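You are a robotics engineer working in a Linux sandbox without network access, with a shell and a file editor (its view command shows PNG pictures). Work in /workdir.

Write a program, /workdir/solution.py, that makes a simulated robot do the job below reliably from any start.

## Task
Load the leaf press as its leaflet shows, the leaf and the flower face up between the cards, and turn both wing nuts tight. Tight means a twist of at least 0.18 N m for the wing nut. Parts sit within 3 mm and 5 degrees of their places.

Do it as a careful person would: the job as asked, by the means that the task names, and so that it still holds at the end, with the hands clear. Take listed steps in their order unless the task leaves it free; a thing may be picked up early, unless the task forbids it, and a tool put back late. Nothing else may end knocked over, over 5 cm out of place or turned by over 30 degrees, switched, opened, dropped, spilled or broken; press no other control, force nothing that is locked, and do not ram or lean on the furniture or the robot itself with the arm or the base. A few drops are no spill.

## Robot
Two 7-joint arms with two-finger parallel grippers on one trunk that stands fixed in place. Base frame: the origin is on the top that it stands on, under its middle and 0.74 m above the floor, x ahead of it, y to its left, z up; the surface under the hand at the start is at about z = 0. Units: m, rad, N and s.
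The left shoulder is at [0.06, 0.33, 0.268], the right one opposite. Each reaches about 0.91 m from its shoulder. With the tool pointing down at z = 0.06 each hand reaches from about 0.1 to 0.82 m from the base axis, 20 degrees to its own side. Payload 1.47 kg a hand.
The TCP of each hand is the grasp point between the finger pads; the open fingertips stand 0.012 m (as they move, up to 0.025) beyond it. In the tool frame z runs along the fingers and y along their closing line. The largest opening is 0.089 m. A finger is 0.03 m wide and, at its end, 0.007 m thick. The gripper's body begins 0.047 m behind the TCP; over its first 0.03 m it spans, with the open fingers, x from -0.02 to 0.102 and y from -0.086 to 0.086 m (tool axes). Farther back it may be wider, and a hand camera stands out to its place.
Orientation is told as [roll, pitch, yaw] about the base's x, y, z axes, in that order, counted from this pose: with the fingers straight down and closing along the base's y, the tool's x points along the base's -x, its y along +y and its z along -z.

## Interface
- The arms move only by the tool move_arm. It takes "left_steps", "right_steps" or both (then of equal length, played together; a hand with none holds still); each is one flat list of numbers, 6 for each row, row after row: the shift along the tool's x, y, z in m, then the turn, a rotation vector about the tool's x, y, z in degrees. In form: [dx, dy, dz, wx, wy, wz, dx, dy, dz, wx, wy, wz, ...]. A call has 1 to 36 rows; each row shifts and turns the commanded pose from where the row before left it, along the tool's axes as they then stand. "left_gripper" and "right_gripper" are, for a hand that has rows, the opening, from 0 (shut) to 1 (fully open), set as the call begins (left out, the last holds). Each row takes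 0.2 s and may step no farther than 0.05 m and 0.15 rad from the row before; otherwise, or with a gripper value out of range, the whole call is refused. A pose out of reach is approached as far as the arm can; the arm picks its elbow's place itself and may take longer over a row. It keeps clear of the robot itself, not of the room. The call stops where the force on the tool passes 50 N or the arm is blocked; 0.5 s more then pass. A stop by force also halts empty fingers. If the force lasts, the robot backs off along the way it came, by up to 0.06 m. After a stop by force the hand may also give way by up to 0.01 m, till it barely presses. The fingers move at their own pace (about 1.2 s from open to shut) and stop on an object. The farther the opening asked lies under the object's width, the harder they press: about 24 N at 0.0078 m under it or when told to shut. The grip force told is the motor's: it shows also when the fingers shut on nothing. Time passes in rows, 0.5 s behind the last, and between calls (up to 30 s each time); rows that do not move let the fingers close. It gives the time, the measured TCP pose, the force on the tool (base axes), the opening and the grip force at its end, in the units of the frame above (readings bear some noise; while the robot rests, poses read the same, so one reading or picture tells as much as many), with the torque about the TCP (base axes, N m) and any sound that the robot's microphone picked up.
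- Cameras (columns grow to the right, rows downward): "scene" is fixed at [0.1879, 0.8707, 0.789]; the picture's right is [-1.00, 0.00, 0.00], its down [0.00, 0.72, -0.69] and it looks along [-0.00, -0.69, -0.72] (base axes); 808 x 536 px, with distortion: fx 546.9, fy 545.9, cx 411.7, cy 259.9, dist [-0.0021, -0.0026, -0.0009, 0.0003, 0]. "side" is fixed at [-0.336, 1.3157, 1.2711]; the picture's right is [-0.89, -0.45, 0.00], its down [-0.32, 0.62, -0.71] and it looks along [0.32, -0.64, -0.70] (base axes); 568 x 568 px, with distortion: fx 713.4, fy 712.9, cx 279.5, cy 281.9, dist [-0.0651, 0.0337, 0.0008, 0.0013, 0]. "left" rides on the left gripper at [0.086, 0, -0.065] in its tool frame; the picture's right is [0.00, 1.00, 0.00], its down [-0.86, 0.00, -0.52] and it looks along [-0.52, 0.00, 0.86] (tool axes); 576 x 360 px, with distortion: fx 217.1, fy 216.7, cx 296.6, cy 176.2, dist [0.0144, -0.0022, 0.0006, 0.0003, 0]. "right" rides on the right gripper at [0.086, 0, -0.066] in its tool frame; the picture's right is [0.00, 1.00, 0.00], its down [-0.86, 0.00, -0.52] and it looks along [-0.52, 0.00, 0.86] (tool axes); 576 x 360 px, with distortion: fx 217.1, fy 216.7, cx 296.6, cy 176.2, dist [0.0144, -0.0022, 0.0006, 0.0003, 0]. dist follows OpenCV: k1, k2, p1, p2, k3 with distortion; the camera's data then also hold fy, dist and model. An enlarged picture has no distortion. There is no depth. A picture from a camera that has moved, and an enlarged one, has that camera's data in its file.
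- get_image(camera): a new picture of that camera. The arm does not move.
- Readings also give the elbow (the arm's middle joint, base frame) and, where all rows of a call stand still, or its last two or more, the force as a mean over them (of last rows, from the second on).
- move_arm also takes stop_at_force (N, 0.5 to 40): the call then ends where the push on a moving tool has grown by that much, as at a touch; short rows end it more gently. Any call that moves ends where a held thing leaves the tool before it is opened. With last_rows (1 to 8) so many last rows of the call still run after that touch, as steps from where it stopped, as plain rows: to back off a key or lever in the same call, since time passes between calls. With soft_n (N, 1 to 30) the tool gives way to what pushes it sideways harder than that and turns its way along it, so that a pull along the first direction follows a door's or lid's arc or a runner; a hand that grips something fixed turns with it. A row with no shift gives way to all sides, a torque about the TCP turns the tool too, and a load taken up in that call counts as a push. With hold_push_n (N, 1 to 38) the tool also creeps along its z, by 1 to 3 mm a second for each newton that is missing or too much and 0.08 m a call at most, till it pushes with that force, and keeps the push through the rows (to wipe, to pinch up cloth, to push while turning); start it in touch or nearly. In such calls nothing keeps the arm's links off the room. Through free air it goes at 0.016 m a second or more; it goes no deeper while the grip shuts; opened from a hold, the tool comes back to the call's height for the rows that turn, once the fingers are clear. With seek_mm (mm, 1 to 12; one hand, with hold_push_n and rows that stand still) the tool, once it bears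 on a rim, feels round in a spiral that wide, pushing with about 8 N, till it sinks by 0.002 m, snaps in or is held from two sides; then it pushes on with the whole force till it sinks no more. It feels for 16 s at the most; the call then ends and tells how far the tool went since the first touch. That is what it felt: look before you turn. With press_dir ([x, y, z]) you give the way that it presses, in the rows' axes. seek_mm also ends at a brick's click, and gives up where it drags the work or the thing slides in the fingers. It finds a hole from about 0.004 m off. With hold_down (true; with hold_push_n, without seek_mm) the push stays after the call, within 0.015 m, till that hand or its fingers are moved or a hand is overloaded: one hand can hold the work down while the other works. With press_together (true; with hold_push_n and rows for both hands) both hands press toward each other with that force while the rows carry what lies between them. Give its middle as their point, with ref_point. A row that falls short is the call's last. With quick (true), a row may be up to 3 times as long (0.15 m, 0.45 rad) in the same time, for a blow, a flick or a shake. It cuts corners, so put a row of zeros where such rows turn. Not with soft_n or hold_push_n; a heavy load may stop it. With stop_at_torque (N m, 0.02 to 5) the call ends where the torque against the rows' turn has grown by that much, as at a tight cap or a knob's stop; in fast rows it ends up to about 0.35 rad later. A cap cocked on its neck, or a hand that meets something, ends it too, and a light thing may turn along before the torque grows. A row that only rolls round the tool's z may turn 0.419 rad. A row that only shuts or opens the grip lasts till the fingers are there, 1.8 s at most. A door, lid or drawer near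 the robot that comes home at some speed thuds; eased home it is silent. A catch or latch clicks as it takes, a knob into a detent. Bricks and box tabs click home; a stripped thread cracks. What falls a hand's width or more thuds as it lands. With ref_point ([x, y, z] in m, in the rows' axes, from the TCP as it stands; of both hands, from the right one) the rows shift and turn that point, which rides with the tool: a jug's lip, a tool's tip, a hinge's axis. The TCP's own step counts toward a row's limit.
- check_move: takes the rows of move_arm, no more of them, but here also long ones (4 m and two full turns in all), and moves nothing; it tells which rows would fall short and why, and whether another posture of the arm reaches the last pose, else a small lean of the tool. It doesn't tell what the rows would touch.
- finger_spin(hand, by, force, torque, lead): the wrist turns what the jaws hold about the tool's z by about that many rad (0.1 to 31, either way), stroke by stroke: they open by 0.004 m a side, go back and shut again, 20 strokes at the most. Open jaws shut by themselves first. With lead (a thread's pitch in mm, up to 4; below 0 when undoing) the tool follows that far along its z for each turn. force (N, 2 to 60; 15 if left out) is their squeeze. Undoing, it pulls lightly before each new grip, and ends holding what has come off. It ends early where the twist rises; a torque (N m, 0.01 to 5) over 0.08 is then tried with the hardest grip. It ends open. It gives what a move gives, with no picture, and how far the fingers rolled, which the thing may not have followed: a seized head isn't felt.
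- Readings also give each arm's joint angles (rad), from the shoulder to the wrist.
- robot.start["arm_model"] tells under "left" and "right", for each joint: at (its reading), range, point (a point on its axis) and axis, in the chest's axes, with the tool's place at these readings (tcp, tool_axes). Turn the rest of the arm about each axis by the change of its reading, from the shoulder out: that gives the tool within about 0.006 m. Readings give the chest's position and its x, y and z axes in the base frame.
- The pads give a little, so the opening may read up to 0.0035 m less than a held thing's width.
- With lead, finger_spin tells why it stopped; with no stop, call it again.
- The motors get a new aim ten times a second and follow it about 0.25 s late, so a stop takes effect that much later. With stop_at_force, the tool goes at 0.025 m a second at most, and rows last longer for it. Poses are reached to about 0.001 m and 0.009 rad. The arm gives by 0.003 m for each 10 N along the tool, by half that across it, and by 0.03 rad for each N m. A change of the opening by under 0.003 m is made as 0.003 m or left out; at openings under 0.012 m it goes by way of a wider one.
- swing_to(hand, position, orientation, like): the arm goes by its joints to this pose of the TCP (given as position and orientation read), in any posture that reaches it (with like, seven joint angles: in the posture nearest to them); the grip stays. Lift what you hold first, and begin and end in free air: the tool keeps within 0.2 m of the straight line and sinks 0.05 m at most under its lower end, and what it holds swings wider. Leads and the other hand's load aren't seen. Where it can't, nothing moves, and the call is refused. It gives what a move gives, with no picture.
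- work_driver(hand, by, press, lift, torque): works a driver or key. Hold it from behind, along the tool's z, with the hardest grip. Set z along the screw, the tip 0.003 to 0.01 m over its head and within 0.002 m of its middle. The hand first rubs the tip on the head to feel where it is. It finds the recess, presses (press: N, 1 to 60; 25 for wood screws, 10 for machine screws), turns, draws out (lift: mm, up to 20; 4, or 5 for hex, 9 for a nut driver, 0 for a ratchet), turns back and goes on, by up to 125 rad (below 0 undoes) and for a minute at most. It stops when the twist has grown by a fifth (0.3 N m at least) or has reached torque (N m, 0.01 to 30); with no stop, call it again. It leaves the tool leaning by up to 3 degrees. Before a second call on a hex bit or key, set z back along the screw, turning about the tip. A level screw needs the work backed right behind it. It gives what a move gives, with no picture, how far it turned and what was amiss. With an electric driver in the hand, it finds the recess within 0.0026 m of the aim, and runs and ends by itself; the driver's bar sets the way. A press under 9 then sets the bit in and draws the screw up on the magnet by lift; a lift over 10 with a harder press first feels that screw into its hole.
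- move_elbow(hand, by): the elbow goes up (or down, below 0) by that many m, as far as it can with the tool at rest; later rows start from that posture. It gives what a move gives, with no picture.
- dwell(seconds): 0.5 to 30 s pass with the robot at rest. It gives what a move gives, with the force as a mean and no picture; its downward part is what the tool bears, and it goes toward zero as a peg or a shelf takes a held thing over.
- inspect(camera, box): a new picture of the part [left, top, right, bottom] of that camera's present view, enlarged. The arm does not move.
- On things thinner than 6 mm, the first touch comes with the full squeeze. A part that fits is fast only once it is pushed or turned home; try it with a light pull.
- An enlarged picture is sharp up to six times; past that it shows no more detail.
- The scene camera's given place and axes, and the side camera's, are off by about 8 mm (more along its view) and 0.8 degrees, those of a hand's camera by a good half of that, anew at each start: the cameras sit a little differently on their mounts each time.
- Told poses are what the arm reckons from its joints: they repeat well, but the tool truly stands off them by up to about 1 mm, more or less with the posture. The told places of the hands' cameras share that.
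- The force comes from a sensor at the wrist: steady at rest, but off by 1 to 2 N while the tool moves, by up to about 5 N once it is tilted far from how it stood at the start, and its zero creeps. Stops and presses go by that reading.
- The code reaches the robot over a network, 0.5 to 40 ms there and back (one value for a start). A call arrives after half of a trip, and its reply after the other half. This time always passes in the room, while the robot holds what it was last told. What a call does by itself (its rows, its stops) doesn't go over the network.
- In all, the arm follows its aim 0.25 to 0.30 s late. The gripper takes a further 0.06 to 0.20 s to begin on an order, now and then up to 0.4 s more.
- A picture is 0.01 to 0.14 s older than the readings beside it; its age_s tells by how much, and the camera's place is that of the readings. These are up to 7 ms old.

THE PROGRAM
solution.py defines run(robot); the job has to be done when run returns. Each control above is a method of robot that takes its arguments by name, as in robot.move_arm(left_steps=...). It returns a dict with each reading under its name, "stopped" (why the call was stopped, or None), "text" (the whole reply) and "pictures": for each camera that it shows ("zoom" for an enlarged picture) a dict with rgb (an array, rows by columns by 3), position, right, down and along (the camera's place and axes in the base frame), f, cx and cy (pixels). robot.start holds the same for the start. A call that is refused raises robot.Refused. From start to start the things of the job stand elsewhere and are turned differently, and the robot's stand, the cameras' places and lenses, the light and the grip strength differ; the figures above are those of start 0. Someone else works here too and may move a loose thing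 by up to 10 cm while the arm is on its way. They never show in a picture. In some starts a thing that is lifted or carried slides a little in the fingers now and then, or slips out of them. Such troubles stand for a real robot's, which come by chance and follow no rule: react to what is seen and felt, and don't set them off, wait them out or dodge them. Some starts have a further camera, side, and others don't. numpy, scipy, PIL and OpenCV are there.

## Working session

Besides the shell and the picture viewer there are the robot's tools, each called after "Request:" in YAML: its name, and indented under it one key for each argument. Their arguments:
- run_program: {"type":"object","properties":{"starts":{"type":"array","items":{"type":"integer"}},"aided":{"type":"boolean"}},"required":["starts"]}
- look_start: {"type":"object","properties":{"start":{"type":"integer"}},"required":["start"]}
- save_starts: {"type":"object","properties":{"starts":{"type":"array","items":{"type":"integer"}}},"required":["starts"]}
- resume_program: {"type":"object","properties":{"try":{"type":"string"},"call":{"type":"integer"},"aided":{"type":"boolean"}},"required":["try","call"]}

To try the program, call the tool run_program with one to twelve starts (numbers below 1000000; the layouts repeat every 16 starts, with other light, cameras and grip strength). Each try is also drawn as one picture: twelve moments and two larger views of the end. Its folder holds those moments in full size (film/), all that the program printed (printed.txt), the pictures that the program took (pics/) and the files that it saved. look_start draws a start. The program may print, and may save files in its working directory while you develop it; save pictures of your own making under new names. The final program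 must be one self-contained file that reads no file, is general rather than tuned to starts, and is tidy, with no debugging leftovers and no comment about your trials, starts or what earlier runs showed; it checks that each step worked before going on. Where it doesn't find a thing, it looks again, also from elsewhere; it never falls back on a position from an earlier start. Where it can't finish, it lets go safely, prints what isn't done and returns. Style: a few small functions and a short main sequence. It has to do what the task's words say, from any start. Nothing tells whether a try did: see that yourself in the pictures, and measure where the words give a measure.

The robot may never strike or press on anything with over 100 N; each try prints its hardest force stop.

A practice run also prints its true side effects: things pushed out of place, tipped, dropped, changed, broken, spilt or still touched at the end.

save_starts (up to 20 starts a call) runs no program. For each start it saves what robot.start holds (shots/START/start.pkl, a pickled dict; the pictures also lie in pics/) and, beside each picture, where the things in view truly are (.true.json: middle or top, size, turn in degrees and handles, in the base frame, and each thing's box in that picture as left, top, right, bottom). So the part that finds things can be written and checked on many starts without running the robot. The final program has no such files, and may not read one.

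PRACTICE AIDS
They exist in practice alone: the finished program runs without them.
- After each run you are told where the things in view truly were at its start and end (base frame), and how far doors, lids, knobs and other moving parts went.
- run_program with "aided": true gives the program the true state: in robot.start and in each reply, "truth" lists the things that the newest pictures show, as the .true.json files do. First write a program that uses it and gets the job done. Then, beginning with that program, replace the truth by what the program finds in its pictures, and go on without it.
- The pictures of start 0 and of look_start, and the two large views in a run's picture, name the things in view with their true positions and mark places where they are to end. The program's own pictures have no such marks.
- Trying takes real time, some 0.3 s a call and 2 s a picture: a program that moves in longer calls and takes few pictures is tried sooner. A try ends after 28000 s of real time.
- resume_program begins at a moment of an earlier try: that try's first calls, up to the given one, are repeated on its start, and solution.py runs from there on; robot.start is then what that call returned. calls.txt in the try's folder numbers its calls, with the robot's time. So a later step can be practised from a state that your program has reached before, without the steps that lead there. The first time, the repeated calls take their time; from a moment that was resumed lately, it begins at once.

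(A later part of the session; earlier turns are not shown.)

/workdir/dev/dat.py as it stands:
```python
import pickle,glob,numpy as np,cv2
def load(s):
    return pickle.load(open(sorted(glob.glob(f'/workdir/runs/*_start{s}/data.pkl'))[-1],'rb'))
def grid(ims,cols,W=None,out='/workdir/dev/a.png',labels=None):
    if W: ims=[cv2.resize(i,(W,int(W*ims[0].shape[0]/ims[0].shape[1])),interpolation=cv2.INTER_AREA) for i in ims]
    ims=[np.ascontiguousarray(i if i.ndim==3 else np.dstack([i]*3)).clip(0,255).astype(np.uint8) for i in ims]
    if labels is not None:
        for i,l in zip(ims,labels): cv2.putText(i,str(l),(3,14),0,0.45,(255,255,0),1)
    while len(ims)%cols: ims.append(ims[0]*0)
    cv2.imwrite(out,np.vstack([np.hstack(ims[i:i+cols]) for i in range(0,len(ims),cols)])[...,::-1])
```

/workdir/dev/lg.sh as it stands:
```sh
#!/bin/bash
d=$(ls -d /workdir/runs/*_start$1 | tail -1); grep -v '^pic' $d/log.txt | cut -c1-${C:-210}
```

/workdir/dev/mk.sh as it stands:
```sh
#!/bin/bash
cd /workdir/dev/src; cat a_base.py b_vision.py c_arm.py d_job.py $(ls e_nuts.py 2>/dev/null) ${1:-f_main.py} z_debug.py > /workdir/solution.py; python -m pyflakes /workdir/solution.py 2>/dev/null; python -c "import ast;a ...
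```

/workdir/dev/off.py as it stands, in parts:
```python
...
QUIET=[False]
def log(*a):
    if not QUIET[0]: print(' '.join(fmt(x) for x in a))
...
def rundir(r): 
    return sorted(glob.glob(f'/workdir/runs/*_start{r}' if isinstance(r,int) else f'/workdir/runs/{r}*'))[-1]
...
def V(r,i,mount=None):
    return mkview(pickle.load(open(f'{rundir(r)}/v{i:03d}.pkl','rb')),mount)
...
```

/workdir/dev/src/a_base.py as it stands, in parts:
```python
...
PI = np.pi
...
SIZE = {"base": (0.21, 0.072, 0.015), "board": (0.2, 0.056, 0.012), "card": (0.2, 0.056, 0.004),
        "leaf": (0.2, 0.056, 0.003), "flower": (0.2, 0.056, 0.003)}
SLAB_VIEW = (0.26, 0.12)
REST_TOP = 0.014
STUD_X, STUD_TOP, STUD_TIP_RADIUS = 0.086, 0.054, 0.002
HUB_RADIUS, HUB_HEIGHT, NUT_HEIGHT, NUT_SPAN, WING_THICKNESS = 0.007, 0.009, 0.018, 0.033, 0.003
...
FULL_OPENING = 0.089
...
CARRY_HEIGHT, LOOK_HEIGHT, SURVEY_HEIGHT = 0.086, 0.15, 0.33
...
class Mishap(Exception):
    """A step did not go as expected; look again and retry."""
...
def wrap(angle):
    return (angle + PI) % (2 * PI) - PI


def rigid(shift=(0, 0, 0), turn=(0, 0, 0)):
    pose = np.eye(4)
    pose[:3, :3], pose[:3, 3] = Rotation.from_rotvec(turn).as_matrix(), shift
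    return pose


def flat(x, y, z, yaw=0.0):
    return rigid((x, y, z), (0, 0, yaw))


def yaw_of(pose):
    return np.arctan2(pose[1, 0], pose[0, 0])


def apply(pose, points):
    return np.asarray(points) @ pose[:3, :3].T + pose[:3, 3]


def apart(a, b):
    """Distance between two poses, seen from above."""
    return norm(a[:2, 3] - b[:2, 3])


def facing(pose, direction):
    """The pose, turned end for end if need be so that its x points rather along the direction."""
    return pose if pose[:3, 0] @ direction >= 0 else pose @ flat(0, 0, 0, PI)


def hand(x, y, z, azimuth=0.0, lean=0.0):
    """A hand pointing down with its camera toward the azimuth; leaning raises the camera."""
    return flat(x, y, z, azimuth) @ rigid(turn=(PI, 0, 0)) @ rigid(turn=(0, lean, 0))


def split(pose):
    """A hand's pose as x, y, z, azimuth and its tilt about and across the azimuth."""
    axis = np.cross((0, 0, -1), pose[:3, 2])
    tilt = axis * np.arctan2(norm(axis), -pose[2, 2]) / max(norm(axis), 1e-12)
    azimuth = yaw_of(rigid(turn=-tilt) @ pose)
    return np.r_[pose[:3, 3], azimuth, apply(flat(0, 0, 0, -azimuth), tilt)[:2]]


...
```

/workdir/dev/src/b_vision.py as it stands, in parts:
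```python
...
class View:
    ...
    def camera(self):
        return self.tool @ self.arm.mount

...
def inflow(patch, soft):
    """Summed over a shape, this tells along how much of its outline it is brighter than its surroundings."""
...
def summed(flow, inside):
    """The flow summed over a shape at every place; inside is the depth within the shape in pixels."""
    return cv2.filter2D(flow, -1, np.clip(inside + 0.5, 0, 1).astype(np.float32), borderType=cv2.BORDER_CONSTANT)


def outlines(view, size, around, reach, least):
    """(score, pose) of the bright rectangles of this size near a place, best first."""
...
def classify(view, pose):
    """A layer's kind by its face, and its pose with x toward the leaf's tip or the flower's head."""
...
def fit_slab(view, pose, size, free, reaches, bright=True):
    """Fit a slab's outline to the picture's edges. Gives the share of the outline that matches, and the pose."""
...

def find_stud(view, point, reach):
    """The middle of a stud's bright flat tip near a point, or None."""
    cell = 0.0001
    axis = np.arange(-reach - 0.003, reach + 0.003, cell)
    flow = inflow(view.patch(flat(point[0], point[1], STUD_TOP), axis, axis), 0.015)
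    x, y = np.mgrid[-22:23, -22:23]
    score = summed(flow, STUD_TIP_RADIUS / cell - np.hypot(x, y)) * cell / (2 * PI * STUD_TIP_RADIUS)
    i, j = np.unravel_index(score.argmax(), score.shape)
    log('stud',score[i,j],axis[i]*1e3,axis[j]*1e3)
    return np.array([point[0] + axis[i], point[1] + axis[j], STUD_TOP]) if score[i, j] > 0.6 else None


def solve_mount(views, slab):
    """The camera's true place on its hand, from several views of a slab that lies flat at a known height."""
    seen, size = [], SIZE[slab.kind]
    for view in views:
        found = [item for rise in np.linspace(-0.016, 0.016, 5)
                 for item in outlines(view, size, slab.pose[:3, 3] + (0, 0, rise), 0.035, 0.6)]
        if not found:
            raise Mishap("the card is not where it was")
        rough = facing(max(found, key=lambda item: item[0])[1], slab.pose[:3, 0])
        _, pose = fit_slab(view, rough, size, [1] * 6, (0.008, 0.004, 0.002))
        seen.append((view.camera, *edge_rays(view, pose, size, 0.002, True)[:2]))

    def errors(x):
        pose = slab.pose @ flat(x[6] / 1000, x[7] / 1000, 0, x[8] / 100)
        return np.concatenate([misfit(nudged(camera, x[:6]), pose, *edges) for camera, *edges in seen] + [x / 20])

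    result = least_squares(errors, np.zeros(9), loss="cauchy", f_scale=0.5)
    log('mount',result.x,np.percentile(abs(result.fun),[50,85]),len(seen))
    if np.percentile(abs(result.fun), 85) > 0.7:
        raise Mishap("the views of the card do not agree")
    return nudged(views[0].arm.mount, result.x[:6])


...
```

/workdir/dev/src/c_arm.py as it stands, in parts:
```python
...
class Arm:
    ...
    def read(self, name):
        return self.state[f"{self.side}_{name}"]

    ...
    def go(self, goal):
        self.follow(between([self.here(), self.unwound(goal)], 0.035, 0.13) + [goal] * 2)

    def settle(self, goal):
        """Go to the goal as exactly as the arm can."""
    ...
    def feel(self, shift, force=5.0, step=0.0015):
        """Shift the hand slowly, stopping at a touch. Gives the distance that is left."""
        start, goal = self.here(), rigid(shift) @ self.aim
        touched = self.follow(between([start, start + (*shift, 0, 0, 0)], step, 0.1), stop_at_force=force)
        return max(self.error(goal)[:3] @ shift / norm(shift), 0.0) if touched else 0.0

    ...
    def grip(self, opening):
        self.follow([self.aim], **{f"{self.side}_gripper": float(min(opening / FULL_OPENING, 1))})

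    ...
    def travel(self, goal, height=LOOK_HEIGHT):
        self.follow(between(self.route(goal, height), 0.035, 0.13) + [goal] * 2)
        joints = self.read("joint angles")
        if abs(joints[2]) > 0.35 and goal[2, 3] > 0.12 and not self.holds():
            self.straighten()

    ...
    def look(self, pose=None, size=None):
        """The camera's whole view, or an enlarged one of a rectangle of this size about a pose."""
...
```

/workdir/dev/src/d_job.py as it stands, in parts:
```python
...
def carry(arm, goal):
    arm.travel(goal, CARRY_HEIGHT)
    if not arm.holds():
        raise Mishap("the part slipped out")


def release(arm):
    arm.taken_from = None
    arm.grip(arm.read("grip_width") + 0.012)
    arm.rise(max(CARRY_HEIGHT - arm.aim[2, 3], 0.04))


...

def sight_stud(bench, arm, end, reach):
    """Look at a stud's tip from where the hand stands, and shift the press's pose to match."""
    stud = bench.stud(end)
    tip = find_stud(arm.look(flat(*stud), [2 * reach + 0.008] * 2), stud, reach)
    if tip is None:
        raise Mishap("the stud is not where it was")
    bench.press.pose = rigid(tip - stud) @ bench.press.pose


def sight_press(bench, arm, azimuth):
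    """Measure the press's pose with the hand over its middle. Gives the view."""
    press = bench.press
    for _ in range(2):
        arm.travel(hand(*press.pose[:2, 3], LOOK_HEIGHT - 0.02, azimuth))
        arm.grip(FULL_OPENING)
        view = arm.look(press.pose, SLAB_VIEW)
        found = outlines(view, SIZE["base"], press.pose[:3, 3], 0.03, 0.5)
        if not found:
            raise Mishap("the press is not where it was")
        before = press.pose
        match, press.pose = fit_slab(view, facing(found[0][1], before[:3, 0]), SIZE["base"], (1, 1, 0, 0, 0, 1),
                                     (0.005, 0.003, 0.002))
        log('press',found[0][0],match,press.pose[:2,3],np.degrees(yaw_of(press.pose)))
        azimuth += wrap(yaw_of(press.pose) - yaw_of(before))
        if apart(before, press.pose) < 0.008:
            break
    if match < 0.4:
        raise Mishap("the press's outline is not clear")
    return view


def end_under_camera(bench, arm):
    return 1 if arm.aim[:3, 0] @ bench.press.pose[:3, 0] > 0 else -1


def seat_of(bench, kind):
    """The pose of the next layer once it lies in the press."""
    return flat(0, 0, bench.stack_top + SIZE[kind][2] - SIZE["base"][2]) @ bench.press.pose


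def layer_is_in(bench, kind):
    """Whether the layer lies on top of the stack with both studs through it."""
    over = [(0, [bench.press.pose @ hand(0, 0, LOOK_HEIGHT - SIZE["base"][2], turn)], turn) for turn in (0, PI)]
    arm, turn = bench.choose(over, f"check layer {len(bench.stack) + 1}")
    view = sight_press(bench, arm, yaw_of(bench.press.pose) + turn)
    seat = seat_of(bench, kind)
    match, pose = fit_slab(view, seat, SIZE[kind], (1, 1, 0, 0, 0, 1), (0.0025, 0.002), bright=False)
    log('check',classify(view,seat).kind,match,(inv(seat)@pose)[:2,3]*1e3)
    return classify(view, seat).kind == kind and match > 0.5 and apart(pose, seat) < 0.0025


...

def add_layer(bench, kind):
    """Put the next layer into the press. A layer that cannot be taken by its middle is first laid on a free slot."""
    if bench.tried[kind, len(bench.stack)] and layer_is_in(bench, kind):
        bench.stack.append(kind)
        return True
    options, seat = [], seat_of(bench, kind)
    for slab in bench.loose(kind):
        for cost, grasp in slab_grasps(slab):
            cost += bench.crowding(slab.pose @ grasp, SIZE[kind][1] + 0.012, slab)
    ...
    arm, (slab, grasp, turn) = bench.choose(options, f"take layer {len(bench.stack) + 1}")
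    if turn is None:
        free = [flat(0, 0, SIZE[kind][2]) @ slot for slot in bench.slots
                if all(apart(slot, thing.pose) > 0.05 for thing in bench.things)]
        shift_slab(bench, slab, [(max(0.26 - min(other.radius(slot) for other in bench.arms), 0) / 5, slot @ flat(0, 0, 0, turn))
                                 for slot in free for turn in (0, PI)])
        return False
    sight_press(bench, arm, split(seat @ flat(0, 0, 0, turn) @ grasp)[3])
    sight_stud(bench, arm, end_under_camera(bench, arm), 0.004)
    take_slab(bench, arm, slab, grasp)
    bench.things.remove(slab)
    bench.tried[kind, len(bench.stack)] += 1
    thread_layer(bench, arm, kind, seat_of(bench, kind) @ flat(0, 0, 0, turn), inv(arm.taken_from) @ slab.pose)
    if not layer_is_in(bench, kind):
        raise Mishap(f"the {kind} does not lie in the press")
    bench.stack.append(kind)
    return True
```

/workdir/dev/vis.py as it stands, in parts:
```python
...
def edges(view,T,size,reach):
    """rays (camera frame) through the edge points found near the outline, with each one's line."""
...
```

Request:
run_program:
  starts: [1,3,7,9]
  aided: true

```text
start 1: the program ran to its end; ended at 628 s after 288 calls; force stops 0; side effects: none; picture: runs/019_start1/film.png
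truly, at the start (base frame, m): press base middle [0.194, -0.086, 0.027], turned -88.0 degrees; corrugated card middle [0.287, 0.158, 0.016], turned 0.0 degrees; leaf blotter middle [0.245, -0.374, 0.016], turned -13.0 degrees; corrugated card middle [0.287, 0.244, 0.016], turned 0.0 degrees; flower blotter middle [0.287, 0.072, 0.016], turned 0.0 degrees; corrugated card middle [0.264, -0.29, 0.016], turned -13.0 degrees; top board middle [0.278, 0.391, 0.015], turned -146.0 degrees; wing nut middle [0.333, -0.049, 0.007], turned 55.0 degrees; wing nut middle [0.327, -0.2, 0.007], turned -145.0 degrees; leaf press leaflet middle [0.558, -0.059, 0.133], turned -92.0 degrees; long slatted rest middle [0.287, 0.201, 0.007], turned -90.0 degrees; short slatted rest middle [0.255, -0.332, 0.007], turned -103.0 degrees; root brew flagon middle [0.327, -0.525, 0.068], turned -90.0 degrees; airlock bell middle [0.202, -0.475, 0.016], turned -90.0 degrees; yellow bung middle [0.212, -0.545, 0.014], turned -90.0 degrees
truly, at the end (base frame, m): press base middle [0.194, -0.086, 0.027], turned -88.0 degrees; corrugated card middle [0.287, 0.158, 0.016], turned 0.0 degrees; leaf blotter middle [0.195, -0.087, 0.022], turned -88.0 degrees; corrugated card middle [0.287, 0.244, 0.016], turned 0.0 degrees; flower blotter middle [0.287, 0.072, 0.016], turned 0.0 degrees; corrugated card middle [0.195, -0.087, 0.018], turned 92.0 degrees; top board middle [0.278, 0.391, 0.015], turned -146.0 degrees; wing nut middle [0.333, -0.049, 0.007], turned 55.0 degrees; wing nut middle [0.327, -0.2, 0.007], turned -145.0 degrees; mesh screen middle [0.307, 0.719, 0.06], turned 0.0 degrees; mesh screen middle [0.307, 0.683, 0.06], turned 0.0 degrees; mesh screen middle [0.307, 0.647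, 0.06], turned 0.0 degrees; red airlock middle [0.367, -0.702, 0.051], turned -90.0 degrees; mesh screen middle [0.307, 0.611, 0.06], turned 0.0 degrees; screen stand middle [0.307, 0.665, 0.018], turned -90.0 degrees; airlock block middle [0.367, -0.74, 0.017], turned -90.0 degrees
layer 2 (leaf): the leaf does not lie in the press
layer 2 (leaf): no leaf was seen
layer 2 (leaf): no leaf was seen
layer 2 (leaf): no leaf was seen
layer 2 (leaf): no leaf was seen
Not done: layer 2 (leaf) and all after it.

start 3: the program ran to its end; ended at 629 s after 292 calls; force stops 0; side effects: none; picture: runs/019_start3/film.png
truly, at the start (base frame, m): press base middle [0.215, -0.089, 0.027], turned -85.0 degrees; corrugated card middle [0.245, 0.159, 0.016], turned -1.0 degrees; leaf blotter middle [0.291, -0.365, 0.016], turned 0.0 degrees; corrugated card middle [0.247, 0.245, 0.016], turned -1.0 degrees; flower blotter middle [0.243, 0.073, 0.016], turned -1.0 degrees; corrugated card middle [0.291, -0.279, 0.016], turned 0.0 degrees; top board middle [0.256, 0.389, 0.014], turned 50.0 degrees; wing nut middle [0.362, -0.112, 0.007], turned 51.0 degrees; wing nut middle [0.294, -0.113, 0.007], turned 137.0 degrees; leaf press leaflet middle [0.511, 0.035, 0.133], turned -91.0 degrees; short slatted rest middle [0.291, -0.322, 0.007], turned -90.0 degrees; long slatted rest middle [0.246, 0.202, 0.007], turned -91.0 degrees; root brew flagon middle [0.327, -0.525, 0.068], turned -90.0 degrees
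truly, at the end (base frame, m): press base middle [0.215, -0.089, 0.027], turned -85.0 degrees; corrugated card middle [0.245, 0.159, 0.016], turned -1.0 degrees; leaf blotter middle [0.215, -0.09, 0.022], turned -85.0 degrees; corrugated card middle [0.247, 0.245, 0.016], turned -1.0 degrees; flower blotter middle [0.243, 0.073, 0.016], turned -1.0 degrees; corrugated card middle [0.215, -0.089, 0.018], turned 95.0 degrees; top board middle [0.256, 0.389, 0.014], turned 50.0 degrees; wing nut middle [0.362, -0.112, 0.007], turned 51.0 degrees; wing nut middle [0.294, -0.113, 0.007], turned 137.0 degrees; mesh screen middle [0.307, 0.719, 0.06], turned 0.0 degrees; mesh screen middle [0.307, 0.683, 0.06], turned 0.0 degrees; mesh screen middle [0.307, 0.647, 0.06], turned 0.0 degrees; red airlock middle [0.367, -0.702, 0.051], turned -90.0 degrees; mesh screen middle [0.307, 0.611, 0.06], turned 0.0 degrees; screen stand middle [0.307, 0.665, 0.018], turned -90.0 degrees; airlock block middle [0.367, -0.74, 0.017], turned -90.0 degrees
layer 2 (leaf): the leaf does not lie in the press
layer 2 (leaf): no leaf was seen
layer 2 (leaf): no leaf was seen
layer 2 (leaf): no leaf was seen
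layer 2 (leaf): no leaf was seen
Not done: layer 2 (leaf) and all after it.

start 7: the program ran to its end; ended at 586 s after 340 calls; force stops 0; side effects: none; picture: runs/019_start7/film.png
truly, at the start (base frame, m): press base middle [0.255, -0.012, 0.027], turned -97.0 degrees; corrugated card middle [0.249, 0.278, 0.016], turned -19.0 degrees; leaf blotter middle [0.299, -0.355, 0.016], turned 5.0 degrees; corrugated card middle [0.277, 0.359, 0.016], turned -19.0 degrees; flower blotter middle [0.22, 0.197, 0.016], turned -19.0 degrees; corrugated card middle [0.292, -0.269, 0.016], turned 5.0 degrees; top board middle [0.391, 0.418, 0.018], turned 157.0 degrees; wing nut middle [0.335, -0.009, 0.007], turned -97.0 degrees; wing nut middle [0.38, -0.012, 0.007], turned 136.0 degrees; leaf press leaflet middle [0.602, 0.039, 0.133], turned -94.0 degrees; short slatted rest middle [0.296, -0.312, 0.007], turned -85.0 degrees; long slatted rest middle [0.263, 0.318, 0.007], turned -109.0 degrees; root brew flagon middle [0.377, -0.475, 0.068], turned -90.0 degrees; airlock bell middle [0.252, -0.425, 0.016], turned -90.0 degrees
truly, at the end (base frame, m): press base middle [0.255, -0.012, 0.027], turned -97.0 degrees; corrugated card middle [0.255, -0.012, 0.032], turned 83.0 degrees; leaf blotter middle [0.256, -0.012, 0.021], turned 83.0 degrees; corrugated card middle [0.255, -0.013, 0.025], turned -97.0 degrees; flower blotter middle [0.255, -0.012, 0.028], turned 83.0 degrees; corrugated card middle [0.255, -0.012, 0.018], turned 83.0 degrees; top board middle [0.255, -0.013, 0.04], turned 83.0 degrees; wing nut middle [0.335, -0.009, 0.007], turned -97.0 degrees; wing nut middle [0.38, -0.012, 0.007], turned 136.0 degrees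; mesh screen middle [0.357, 0.733, 0.06], turned 0.0 degrees; mesh screen middle [0.357, 0.697, 0.06], turned 0.0 degrees; mesh screen middle [0.357, 0.769, 0.06], turned 0.0 degrees; mesh screen middle [0.357, 0.661, 0.06], turned 0.0 degrees; red airlock middle [0.417, -0.652, 0.051], turned -90.0 degrees; screen stand middle [0.357, 0.715, 0.018], turned -90.0 degrees; airlock block middle [0.417, -0.69, 0.017], turned -90.0 degrees
layer 3 (card): the card does not lie in the press
layer 6 (board): the board does not lie in the press

start 9: the program ran to its end; ended at 1327 s after 623 calls; force stops 0; side effects: none; picture: runs/019_start9/film.png
truly, at the start (base frame, m): press base middle [0.226, 0.147, 0.027], turned -13.0 degrees; corrugated card middle [0.252, 0.381, 0.016], turned 8.0 degrees; leaf blotter middle [0.222, -0.082, 0.016], turned 30.0 degrees; corrugated card middle [0.241, 0.466, 0.016], turned 8.0 degrees; flower blotter middle [0.263, 0.295, 0.016], turned 8.0 degrees; corrugated card middle [0.18, -0.007, 0.016], turned 30.0 degrees; top board middle [0.181, 0.546, 0.02], turned -150.0 degrees; wing nut middle [0.428, 0.167, 0.007], turned -141.0 degrees; wing nut middle [0.405, 0.07, 0.009], turned -81.0 degrees; leaf press leaflet middle [0.602, 0.13, 0.133], turned -81.0 degrees; short slatted rest middle [0.201, -0.044, 0.007], turned -60.0 degrees; root brew flagon middle [0.377, -0.275, 0.068], turned -90.0 degrees; airlock bell middle [0.252, -0.225, 0.016], turned -90.0 degrees; safe roof middle [0.172, 0.945, 0.017], turned -90.0 degrees; mesh screen middle [0.357, 0.861, 0.06], turned 0.0 degrees; mesh screen middle [0.357, 0.897, 0.06], turned 0.0 degrees
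truly, at the end (base frame, m): press base middle [0.226, 0.147, 0.027], turned -13.0 degrees; corrugated card middle [0.179, -0.008, 0.016], turned -150.0 degrees; leaf blotter middle [0.227, 0.147, 0.021], turned -12.0 degrees; corrugated card middle [0.227, 0.147, 0.025], turned -13.0 degrees; flower blotter middle [0.227, 0.147, 0.028], turned -12.0 degrees; corrugated card middle [0.226, 0.147, 0.018], turned -13.0 degrees; top board middle [0.181, 0.546, 0.02], turned -150.0 degrees; wing nut middle [0.428, 0.167, 0.007], turned -141.0 degrees; wing nut middle [0.405, 0.07, 0.009], turned -81.0 degrees; flower brew flagon middle [0.377, -0.705, 0.068], turned -90.0 degrees; mesh screen middle [0.357, 0.861, 0.06], turned 0.0 degrees; mesh screen middle [0.357, 0.897, 0.06], turned 0.0 degrees; mesh screen middle [0.357, 0.933, 0.06], turned 0.0 degrees; mesh screen middle [0.357, 0.969, 0.06], turned 0.0 degrees; screen stand middle [0.357, 0.915, 0.018], turned -90.0 degrees; red airlock middle [0.417, -0.452, 0.051], turned -90.0 degrees
layer 2 (leaf): the leaf does not lie in the press
layer 2 (leaf): no leaf was seen
layer 3 (card): the card does not lie in the press
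layer 4 (flower): the stud is not where it was
layer 4 (flower): the flower does not lie in the press
layer 4 (flower): no flower was seen
layer 4 (flower): no flower was seen
layer 5 (card): the stud is not where it was
layer 5 (card): the stud is not where it was
layer 5 (card): the fingers did not close on the part
layer 5 (card): the stud is not where it was
Not done: layer 5 (card) and all after it.
```

```bash
cd /workdir; for s in 1 3 7 9; do echo == $s; grep -B3 -E "^check" runs/019_start$s/log.txt | grep -E "^(check|pic)" | tr '\n' ' ' | sed 's/pic [0-9]* pic/pic/g' | cut -c1-700; echo; done; echo; C=150 dev/lg.sh 9 | grep -n -E "stud|press |took|lying" | tail -32
```

```text
== 1
pic 23 check card 0.7232 [0.4259 0.5338] pic 29 check leaf 0.9107 [2.7196 0.1584] pic 37 check leaf 0.9286 [-2.8295  0.1045] pic 45 check leaf 0.9107 [2.8592 0.1351] pic 53 check leaf 0.9821 [-3.1199  0.1053] pic 60 check leaf 0.9911 [3.1338 0.1583] 

== 3
pic 22 check card 0.7768 [-0.2367 -0.0571] pic 28 check leaf 0.9464 [2.9203 0.1378] pic 36 check leaf 0.9018 [-2.7009  0.1291] pic 44 check leaf 0.9196 [2.9161 0.1532] pic 51 check leaf 0.9821 [3.34   0.1847] pic 59 check leaf 0.9107 [-2.8486  0.1569] 

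== 7
pic 21 check card 0.5893 [0.7752 0.0311] pic 27 check leaf 0.8393 [ 2.4038 -0.5947] pic 34 check card 0.875 [-3.1022 -0.3431] pic 41 check card 0.7321 [-0.3364 -0.513 ] pic 47 check flower 0.7946 [ 2.3013 -0.1659] pic 53 check card 0.7768 [-0.0143 -0.136 ] pic 61 check board 0.7321 [-3.0181 -1.0131] pic 68 check board 0.7589 [ 2.1369 -0.2993] 

== 9
pic 22 check card 0.7054 [ 0.0343 -0.2338] pic 28 check leaf 0.9286 [3.4184 0.0304] pic 35 check leaf 0.9464 [3.0539 0.035 ] pic 42 check leaf 0.8571 [0.5036 0.0153] pic 48 check card 0.7946 [ 3.1694 -0.3038] pic 55 check card 0.75 [ 0.7701 -0.2434] pic 69 check flower 0.9732 [3.158  0.0738] pic 76 check flower 0.9643 [3.0713 0.0147] pic 83 check flower 0.9821 [-3.1195  0.089 ] pic 90 check flower 0.7857 [1.8427 0.203 ] 


29:press 0.9558 0.8661 [0.2216 0.1478] -12.58
33:press 0.9334 0.9107 [0.2224 0.148 ] -12.58
37:press 0.9332 0.8839 [0.2256 0.1471] -12.6
41:press 0.9349 0.9375 [0.2228 0.1475] -13.09
42:stud 0.9778 3.4 -1
43:lying card 1 [0.2409 0.4659 0.0179] 7.477 [0.0049 0.    ]
44:took 0.0559 16.5 0 [-0.1 -0.3 1]
46:stud 0.4791 -0.9 1.3
51:press 0.8518 0.8482 [0.2237 0.1476] -13.11
55:press 0.8435 0.8393 [0.2192 0.1484] -12.59
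59:press 0.7355 0.9485 [0.2191 0.1488] -13.18
60:stud 0.5518 5 -0.2
63:press 0.802 0.8036 [0.2198 0.1482] -12.51
64:stud 0.7028 5.7 -1.4
65:lying flower 1 [0.2627 0.2955 0.0177] 7.996 [ 0.49 -0.  ]
66:took 0.0559 16.4 0 [-0.1 -0.3 0.8]
68:stud 0.8604 -0.2 -0.2
72:press 0.881 0.8482 [0.2223 0.1478] -12.53
76:press 0.8897 0.8482 [0.2227 0.1476] -12.57
80:press 0.8642 0.8214 [0.2302 0.1461] -12.51
84:press 0.8432 0.8214 [0.2361 0.1446] -12.58
88:press 0.8531 0.8393 [0.2226 0.1481] -13.18
89:press 0.7666 0.7679 [0.2148 0.1499] -13.11
90:stud 0.1386 -2.2 4.3
93:press 0.751 0.8125 [0.2146 0.1495] -13.12
94:stud 0.1674 -4.1 1.3
98:lying card 1 [0.2523 0.3808 0.0181] 7.359 [-0.0451  0.    ]
99:took 0.0499 0 0 [-0.3 0 0.6]
102:press 0.778 0.9271 [0.216  0.1493] -13.14
103:stud 0.2071 4 1.1
107:lying card 1 [0.2522 0.3807 0.0182] 7.441 [-0.0873  0.    ]
108:took 0.0559 16.9 0 [-0.4 0.2 0.9]
```

```bash
cd /workdir; grep -E -B1 "^stud" runs/019_start7/log.txt | grep -v '^--' | tr '\n' ' ' | cut -c1-900; python dev/off.py 019_start7 3 21 41 61 57 58 59
```

```text
pic 17 stud 0.9929 1.821e-14 0.1 pic 20 stud 0.9513 0.2 0.1 pic 23 stud 0.9927 1.821e-14 1.821e-14 pic 26 stud 0.9169 1.301e-14 0.3 pic 30 stud 0.9916 -0.8 -4.7 pic 33 stud 0.8246 -0.4 -0.1 pic 43 stud 0.9929 0.3 4.5 pic 46 stud 0.9779 0.2 0.1 pic 49 stud 0.9911 0.3 3 pic 52 stud 0.8164 0.2 -0.4 pic 55 stud 0.9939 -0.3 0.1 pic 60 stud 0.8531 -0.4 -0.1 Traceback (most recent call last):
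  File "/workdir/dev/off.py", line 41, in <module>
    r=sys.argv[1]; r=int(r) if len(r)!=3 or r[0]!='0' else r
                     ~~~^^^
ValueError: invalid literal for int() with base 10: '019_start7'
```

View /workdir/dev/a.png

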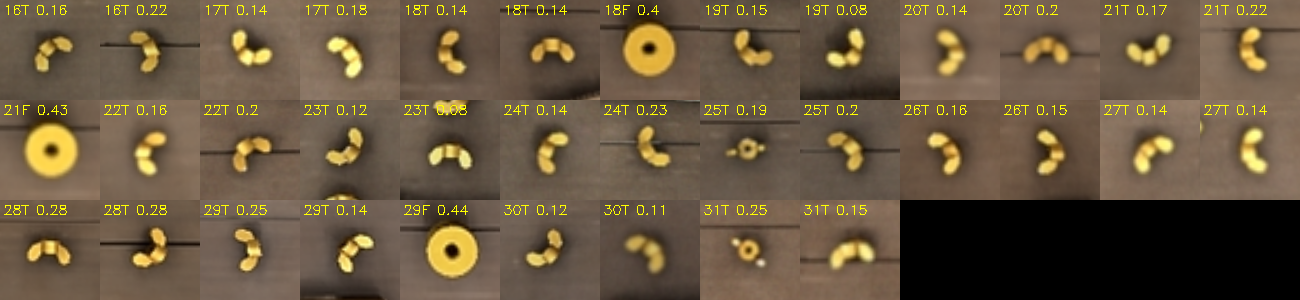

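```bash
cd /workdir; sed -i "s/r=int(r) if len(r)!=3 or r\[0\]!='0' else r/r=int(r) if r.isdigit() and (len(r)!=3 or r[0]!='0') else r/" dev/off.py; python dev/off.py 019_start7 3 21 41 61 52 59 60
```

```text
(no output)
```

View /workdir/dev/a.png

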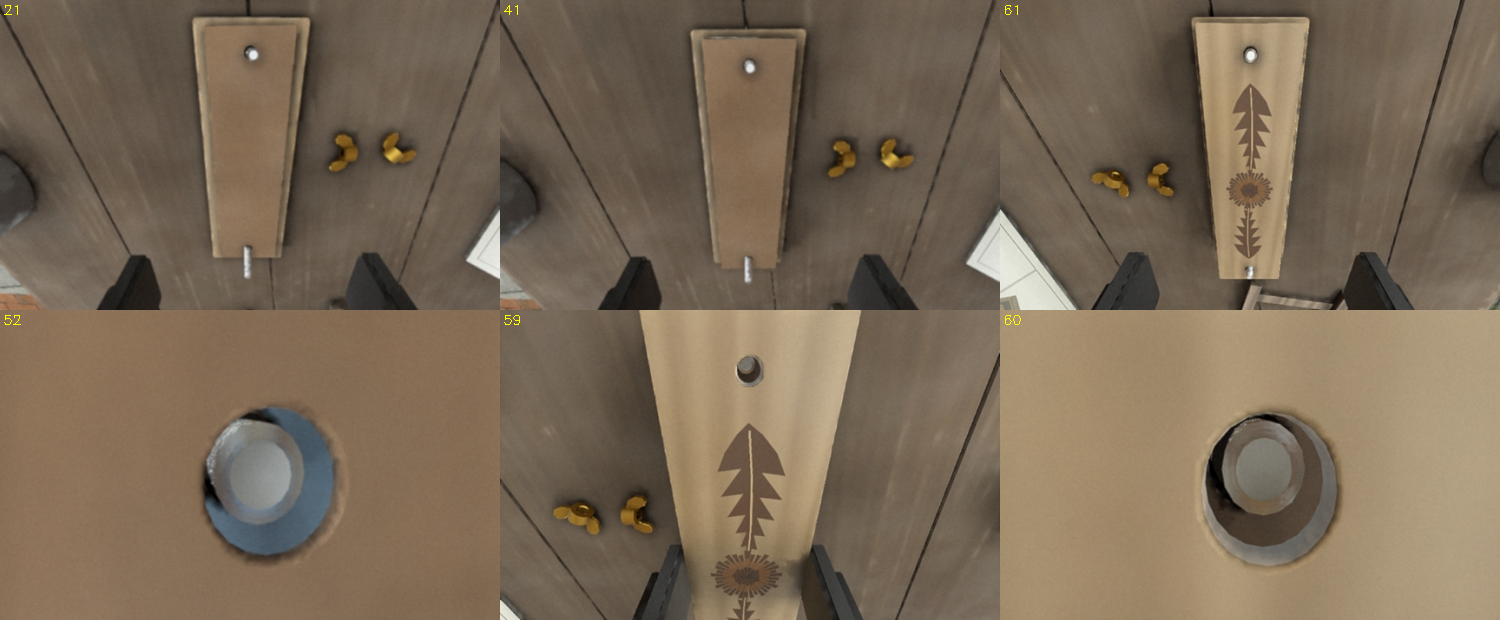

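```bash
cd /workdir/dev/src; python - <<'E'
s=open('b_vision.py').read()
a=s.index("def find_stud("); b=s.index("def solve_mount(")
s=s[:a]+'''def find_disc(view, pose, radius, reach, hole=False):
    """The middle of a bright disc, or of a hole, near the pose and in its plane; None if there is none."""
    cell = 0.0001
    axis = np.arange(-reach - radius - 0.001, reach + radius + 0.001, cell)
    patch = view.patch(pose, axis, axis)
    flow = inflow(abs(patch - np.nanmedian(patch, (0, 1))) if hole else patch, 0.015)
    x, y = np.mgrid[-38:39, -38:39]
    score = summed(flow, radius / cell - np.hypot(x, y)) * cell / (2 * PI * radius)
    i, j = np.unravel_index(score.argmax(), score.shape)
    log('hole' if hole else 'stud',score[i,j],round(axis[i]*1e3,1),round(axis[j]*1e3,1))
    return apply(pose, (axis[i], axis[j], 0)) if score[i, j] > (0.45 if hole else 0.6) else None


'''+s[b:]
open('b_vision.py','w').write(s)
s=open('a_base.py').read()
s=s.replace("STUD_X, STUD_TOP, STUD_TIP_RADIUS = 0.086, 0.054, 0.002","STUD_X, STUD_TOP, STUD_TIP_RADIUS, HOLE_RADIUS = 0.086, 0.054, 0.002, 0.0035")
open('a_base.py','w').write(s)
E
cd ..; cat > t14.py <<'E'
from off import *
for r in ['018','019_start1','019_start3','019_start7','019_start9']:
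    L=open(rundir(r)+'/log.txt').read().split('\n'); 
    for n,l in enumerate(L):
        if l.startswith('pic'): last=int(l.split()[1])
        if l.startswith('lying'): kind=l.split()[1]
        if l.startswith('in hand'):
            v=V(r,last); held=np.array(l.split('[')[-1].strip(' ]').split(),float)/1e3
            P=v.tool@rigid(held,(PI,0,0))
            m,P2=fit_slab(v,P,SIZE[kind],(0,1,1,0,1,1),(0.008,0.004,0.002),False)
            print(r,last,kind,l.split()[2],round(m,2),((inv(v.tool)@P2)[:3,3]*1e3).round(1),(Rotation.from_matrix((inv(P)@P2)[:3,:3]).as_rotvec()*1e3).round(0),end=' ')
            find_disc(v,P2@flat(STUD_X,0,0),HOLE_RADIUS,0.012,True)
E
python t14.py; C=170 ./lg.sh 7 | grep -A14 "take layer 6"
```

```text
018 41 card 0.931 0.95 [ 0.   0.3 16. ] [-0. -6. -2.] hole 0.5449 0.4 1.1
018 51 leaf 0.9655 0.95 [-0.6  0.3 16.7] [-0. -7. -1.] hole 0.7415 0.1 -0
018 62 card 0.9828 1.0 [-0.3  0.3 15.2] [-0. -0. -0.] hole 0.5284 -0.6 -0.4
018 72 flower 1 0.98 [ 0.1  0.2 16.6] [ 0. -5.  0.] hole 0.6361 -0.6 -0.4
019_start1 21 card 0.94 0.94 [ 0.1 -0.2 16.7] [ 0. -6.  7.] hole 0.6848 0.6 -0.1
019_start1 27 leaf 0.98 0.98 [-0.5 -0.  16. ] [0. 2. 7.] hole 0.9066 0.5 -0
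019_start3 20 card 0.8793 0.88 [ 0.   0.2 15.2] [ 0.  1. -1.] hole 0.7036 -0.3 0.9
019_start3 26 leaf 0.9655 0.97 [-0.3  0.2 16. ] [-0. 11.  0.] hole 0.9772 0.2 -0.2
019_start7 19 card 0.9074 0.94 [-0.2 -0.4 15.5] [ 0. -3.  4.] hole 0.7246 0.6 0.5
019_start7 25 leaf 0.9643 0.96 [ 0.4 -0.4 15.8] [ 0. 10.  4.] hole 0.9825 0.5 0.3
019_start7 32 card 0.9259 0.87 [-0.   0.2 15.7] [-0.  3. -1.] hole 0.7058 0.6 0.9
019_start7 45 flower 0.9259 0.93 [ 0.6 -0.5 16.5] [0. 9. 6.] hole 0.9775 0.7 0.2
019_start7 51 card 0.8519 0.85 [-0.1 -0.6 15.5] [0. 4. 4.] hole 0.7885 0.1 1
019_start7 59 board 0.8704 0.85 [-0.3  0.2 15.3] [ 0. -0.  1.] hole 0.9406 0.4 0.4
019_start9 20 card 0.7966 0.82 [-0.3  0.2 15.8] [0. 9. 5.] hole 0.7761 0.4 0.3
019_start9 26 leaf 0.8833 0.88 [-0.2  0.1 15.6] [-0.  9. -1.] hole 0.9848 -0 0.1
019_start9 46 card 0.8846 0.85 [-0.4  0.  14.5] [-0.  3. -2.] hole 0.6444 -0.4 0.6
019_start9 67 flower 0.8871 0.89 [ 0.5  0.1 16.8] [0. 9. 1.] hole 0.8873 -0.4 0.3
choose take layer 6 left 0.004878 [ 0.3875  0.417   0.032  -0.3142 -0.     -0.    ]
press 0.7647 0.875 [ 0.2557 -0.0123] 83.12
stud 0.9939 -0.3 0.1
lying board 0.7857 [0.369  0.4274 0.0275] -22.83 [-6.8236  3.081 ]
lying board 1 [0.392  0.418  0.0237] -22.79 [-6.6195 -0.3073]
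lying board 1 [0.3917 0.4181 0.0237] -22.79 [-6.5732 -0.7279]
took 0.0562 21.7 0 [-0.5 -0.5 0.4]
in hand 0.8704 [-0.0032  0.0466 -0.7414] [0.0024 1.7753 1.295 ] [-0.2847  0.2343 15.3117]
stud 0.8531 -0.4 -0.1
holes [[-0.2244  0.1359 19.9521] [-0.1143  0.1219 20.4255]]
lowered 0 [-0.5 -0.1 -0.9] [0.01 -0.07 0.01]
choose check layer 6 left 0.001797 [ 0.2554 -0.0122  0.15   -1.6909 -0.      0.    ]
press 0.827 0.4196 [ 0.255  -0.0092] 83.8
check board 0.7321 [-3.0181 -1.0131]
survey [[nut 335 -8 0 0] [nut 380 -12 0 0] [base 255 -9 15 83]] [ 0.5    -0.1659]
```

```bash
cd /workdir/dev; cat > t14.py <<'E'
from off import *
ims=[];QUIET[0]=True
for r in ['018','019_start1','019_start3','019_start7','019_start9']:
    L=open(rundir(r)+'/log.txt').read().split('\n'); 
    for n,l in enumerate(L):
        if l.startswith('pic'): last=int(l.split()[1])
        if l.startswith('lying'): kind=l.split()[1]
        if l.startswith('in hand') and kind in('card','board'):
            v=V(r,last); held=np.array(l.split('[')[-1].strip(' ]').split(),float)/1e3
            P=v.tool@rigid(held,(PI,0,0))
            m,P2=fit_slab(v,P,SIZE[kind],(0,1,1,0,1,1),(0.008,0.004,0.002),False)
            H=P2@flat(STUD_X,0,0); h=find_disc(v,H,HOLE_RADIUS,0.012,True)
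            ax=np.arange(-0.007,0.007,0.00005); im=np.nan_to_num(v.patch(H,ax,ax)).astype(np.uint8).copy()
            q=apply(inv(H),h); cv2.circle(im,(int(140+q[1]/5e-5),int(140+q[0]/5e-5)),70,(0,255,0),1); cv2.circle(im,(140,140),70,(255,0,0),1); ims.append(im)
grid(ims,5)
E
python t14.py
```

```text
(no output)
```

View /workdir/dev/a.png

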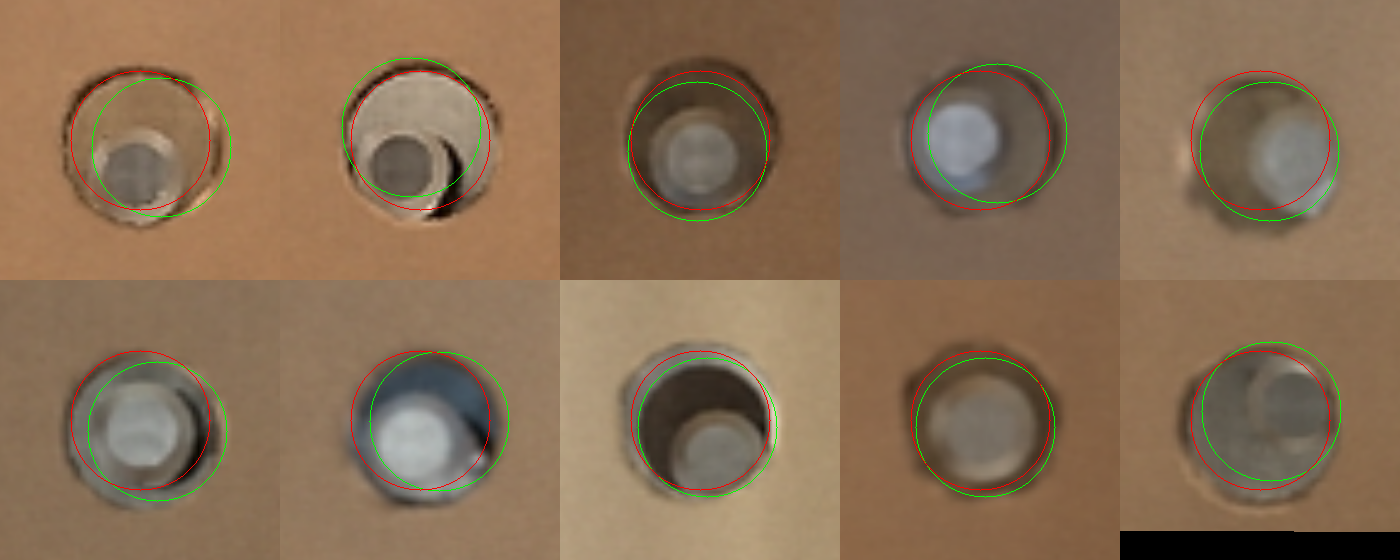

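```bash
cd /workdir/dev/src; sed -i 's/0.086, 0.054, 0.002, 0.0035/0.086, 0.054, 0.002, 0.0039/' a_base.py; sed -i 's/np.mgrid\[-38:39, -38:39\]/np.mgrid[-41:42, -41:42]/' b_vision.py; python - <<'E'
s=open('d_job.py').read()
a=s.index("def sight_stud("); b=s.index("def seat_of(")
s=s[:a]+'''def sight_stud(bench, arm, end, reach):
    """Look at a stud's tip from where the hand stands, and shift the press's pose to match."""
    stud = flat(*bench.stud(end))
    tip = find_disc(arm.look(stud, [2 * reach + 0.008] * 2), stud, STUD_TIP_RADIUS, reach)
    if tip is None:
        raise Mishap("the stud is not where it was")
    bench.press.pose = rigid(tip - stud[:3, 3]) @ bench.press.pose


def sight_press(bench, arm, azimuth):
    """Measure the press's pose by the stud under the camera and the base's long edges. Gives the view."""
    press = bench.press
    for _ in range(2):
        arm.travel(hand(*press.pose[:2, 3], LOOK_HEIGHT - 0.02, azimuth))
        arm.grip(FULL_OPENING)
        view = arm.look(press.pose, SLAB_VIEW)
        found = outlines(view, SIZE["base"], press.pose[:3, 3], 0.03, 0.5)
        if not found:
            raise Mishap("the press is not where it was")
        before, press.pose = press.pose, facing(found[0][1], press.pose[:3, 0])
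        azimuth += wrap(yaw_of(press.pose) - yaw_of(before))
        if apart(before, press.pose) < 0.012:
            break
    end = 1 if arm.aim[:3, 0] @ press.pose[:3, 0] > 0 else -1
    sight_stud(bench, arm, end, 0.016)

    def about_stud(yaw):
        return flat(*bench.stud(end)[:2], SIZE["base"][2], yaw) @ flat(-end * STUD_X, 0, 0)

    match, pose = max((fit_slab(view, about_stud(yaw_of(press.pose) + turn), SIZE["base"], (0, 1, 0, 0, 0, 1), (0.0015,) * 2)
                       for turn in np.linspace(-0.04, 0.04, 9)), key=lambda item: item[0])
    press.pose = about_stud(yaw_of(pose))
    log('press',found[0][0],match,press.pose[:2,3],np.degrees(yaw_of(press.pose)),(inv(pose)@press.pose)[1,3]*1e3)
    if match < 0.35:
        raise Mishap("the base's edges are not clear")
    return view


'''+s[b:]
s=s.replace("    sight_stud(bench, arm, end_under_camera(bench, arm), 0.004)\n","")
a=s.index("    match, pose = fit_slab(view, seat, SIZE[kind]"); b=s.index("def add_layer(")
s=s[:a]+'''    match, pose = fit_slab(view, seat, SIZE[kind], (1, 1, 1, 0, 0, 1), (0.002, 0.0015), bright=False)
    log('check',classify(view,seat).kind,match,(inv(seat)@pose)[:3,3]*1e3)
    return classify(view, seat).kind == kind and match > 0.4 and norm(pose[:3, 3] - seat[:3, 3]) < 0.005


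def pose_in_hand(arm, kind, guess):
    """The pose of the held layer in the tool frame, from its long edges and the hole under the camera."""
    end = np.sign(guess[0, 0])
    view = arm.look(arm.pose() @ guess @ flat(end * 0.06, 0, 0), (0.1, 0.08))
    match, pose = fit_slab(view, view.tool @ guess, (0.26, *SIZE[kind][1:]), (0, 1, 1, 0, 1, 1), (0.008, 0.004, 0.002), False)
    hole = find_disc(view, pose @ flat(end * STUD_X, 0, 0), HOLE_RADIUS, 0.015, hole=True)
    log('in hand',match,(inv(guess)@inv(view.tool)@pose)[:3,3]*1e3,Rotation.from_matrix((inv(guess)@inv(view.tool)@pose)[:3,:3]).as_rotvec()*1e3)
    if match < 0.5 or hole is None:
        raise Mishap(f"the {kind} does not sit right in the fingers")
    return inv(view.tool) @ pose @ flat(apply(inv(pose), hole)[0] - end * STUD_X, 0, 0)


def thread_layer(bench, arm, kind, seat, held):
    """Lower the held layer over the studs until it or the fingertips meet the stack, and let go."""
    drop = STUD_TOP + 0.008 - bench.stack_top
    hover = flat(0, 0, drop) @ seat
    carry(arm, hover @ inv(held))
    for _ in range(3):
        held = pose_in_hand(arm, kind, held)
        arm.settle(hover @ inv(held))
        height = arm.feel((0, 0, -drop - 0.004), 4) - 0.004
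        log('lowered',height,arm.read('contact_force'),arm.read('moment'))
        if -0.003 < height < 0.0065:
            release(arm)
            return
        arm.go(hover @ inv(held))
    raise Mishap(f"the {kind} does not go over the studs")


'''+s[b:]
open('d_job.py','w').write(s)
E
cd ..; sed -i 's/^            ax=.*//; s/^            q=apply.*//; s/QUIET\[0\]=True//; s/^grid.*//' t14.py; python t14.py; ./mk.sh
```

```text
hole 0.5128 0.3 -0
hole 0.7232 -0 0.1
hole 0.9744 -0.1 0.2
hole 0.8617 -0 -0
hole 0.9148 0.8 0.6
hole 0.899 0.5 -0.1
hole 0.9626 0.6 0.3
hole 0.8891 0.2 -0.5
hole 0.9581 -0 -0.1
hole 0.6744 0.4 -0
```

Request:
run_program:
  starts: [1,9]
  aided: true

```text
start 1: the program ran to its end; ended at 490 s after 281 calls; force stops 0; side effects: none; picture: runs/020_start1/film.png
truly, at the start (base frame, m): press base middle [0.194, -0.086, 0.027], turned -88.0 degrees; corrugated card middle [0.287, 0.158, 0.016], turned 0.0 degrees; leaf blotter middle [0.245, -0.374, 0.016], turned -13.0 degrees; corrugated card middle [0.287, 0.244, 0.016], turned 0.0 degrees; flower blotter middle [0.287, 0.072, 0.016], turned 0.0 degrees; corrugated card middle [0.264, -0.29, 0.016], turned -13.0 degrees; top board middle [0.278, 0.391, 0.015], turned -146.0 degrees; wing nut middle [0.333, -0.049, 0.007], turned 55.0 degrees; wing nut middle [0.327, -0.2, 0.007], turned -145.0 degrees; leaf press leaflet middle [0.558, -0.059, 0.133], turned -92.0 degrees; long slatted rest middle [0.287, 0.201, 0.007], turned -90.0 degrees; short slatted rest middle [0.255, -0.332, 0.007], turned -103.0 degrees; root brew flagon middle [0.327, -0.525, 0.068], turned -90.0 degrees; airlock bell middle [0.202, -0.475, 0.016], turned -90.0 degrees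; yellow bung middle [0.212, -0.545, 0.014], turned -90.0 degrees
truly, at the end (base frame, m): press base middle [0.195, -0.086, 0.027], turned -88.0 degrees; corrugated card middle [0.196, -0.086, 0.032], turned -88.0 degrees; leaf blotter middle [0.196, -0.086, 0.021], turned -88.0 degrees; corrugated card middle [0.196, -0.086, 0.025], turned -88.0 degrees; flower blotter middle [0.195, -0.087, 0.028], turned -88.0 degrees; corrugated card middle [0.196, -0.087, 0.018], turned 92.0 degrees; top board middle [0.196, -0.087, 0.04], turned 92.0 degrees; wing nut middle [0.333, -0.049, 0.007], turned 55.0 degrees; wing nut middle [0.327, -0.2, 0.007], turned -145.0 degrees; mesh screen middle [0.307, 0.719, 0.06], turned 0.0 degrees; mesh screen middle [0.307, 0.683, 0.06], turned 0.0 degrees; mesh screen middle [0.307, 0.647, 0.06], turned 0.0 degrees; red airlock middle [0.367, -0.702, 0.051], turned -90.0 degrees; mesh screen middle [0.307, 0.611, 0.06], turned 0.0 degrees; screen stand middle [0.307, 0.665, 0.018], turned -90.0 degrees; airlock block middle [0.367, -0.74, 0.017], turned -90.0 degrees

start 9: the program ran to its end; ended at 782 s after 425 calls; force stops 0; side effects: none; picture: runs/020_start9/film.png
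truly, at the start (base frame, m): press base middle [0.226, 0.147, 0.027], turned -13.0 degrees; corrugated card middle [0.252, 0.381, 0.016], turned 8.0 degrees; leaf blotter middle [0.222, -0.082, 0.016], turned 30.0 degrees; corrugated card middle [0.241, 0.466, 0.016], turned 8.0 degrees; flower blotter middle [0.263, 0.295, 0.016], turned 8.0 degrees; corrugated card middle [0.18, -0.007, 0.016], turned 30.0 degrees; top board middle [0.181, 0.546, 0.02], turned -150.0 degrees; wing nut middle [0.428, 0.167, 0.007], turned -141.0 degrees; wing nut middle [0.405, 0.07, 0.009], turned -81.0 degrees; leaf press leaflet middle [0.602, 0.13, 0.133], turned -81.0 degrees; short slatted rest middle [0.201, -0.044, 0.007], turned -60.0 degrees; root brew flagon middle [0.377, -0.275, 0.068], turned -90.0 degrees; airlock bell middle [0.252, -0.225, 0.016], turned -90.0 degrees; safe roof middle [0.172, 0.945, 0.017], turned -90.0 degrees; mesh screen middle [0.357, 0.861, 0.06], turned 0.0 degrees; mesh screen middle [0.357, 0.897, 0.06], turned 0.0 degrees
truly, at the end (base frame, m): press base middle [0.227, 0.148, 0.027], turned -13.0 degrees; corrugated card middle [0.226, 0.147, 0.032], turned -13.0 degrees; leaf blotter middle [0.226, 0.148, 0.021], turned -14.0 degrees; corrugated card middle [0.227, 0.147, 0.025], turned -13.0 degrees; flower blotter middle [0.226, 0.147, 0.028], turned -13.0 degrees; corrugated card middle [0.228, 0.147, 0.018], turned -14.0 degrees; top board middle [0.227, 0.148, 0.04], turned 167.0 degrees; wing nut middle [0.428, 0.167, 0.007], turned -141.0 degrees; wing nut middle [0.405, 0.07, 0.009], turned -81.0 degrees; flower brew flagon middle [0.377, -0.705, 0.068], turned -90.0 degrees; mesh screen middle [0.357, 0.861, 0.06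], turned 0.0 degrees; mesh screen middle [0.357, 0.897, 0.06], turned 0.0 degrees; mesh screen middle [0.357, 0.933, 0.06], turned 0.0 degrees; mesh screen middle [0.357, 0.969, 0.06], turned 0.0 degrees; screen stand middle [0.357, 0.915, 0.018], turned -90.0 degrees; red airlock middle [0.417, -0.452, 0.051], turned -90.0 degrees
layer 6 (board): the stud is not where it was
layer 6 (board): the stud is not where it was
layer 6 (board): the press is not where it was
layer 6 (board): the stud is not where it was
layer 6 (board): the stud is not where it was
Not done: layer 6 (board) and all after it.
```

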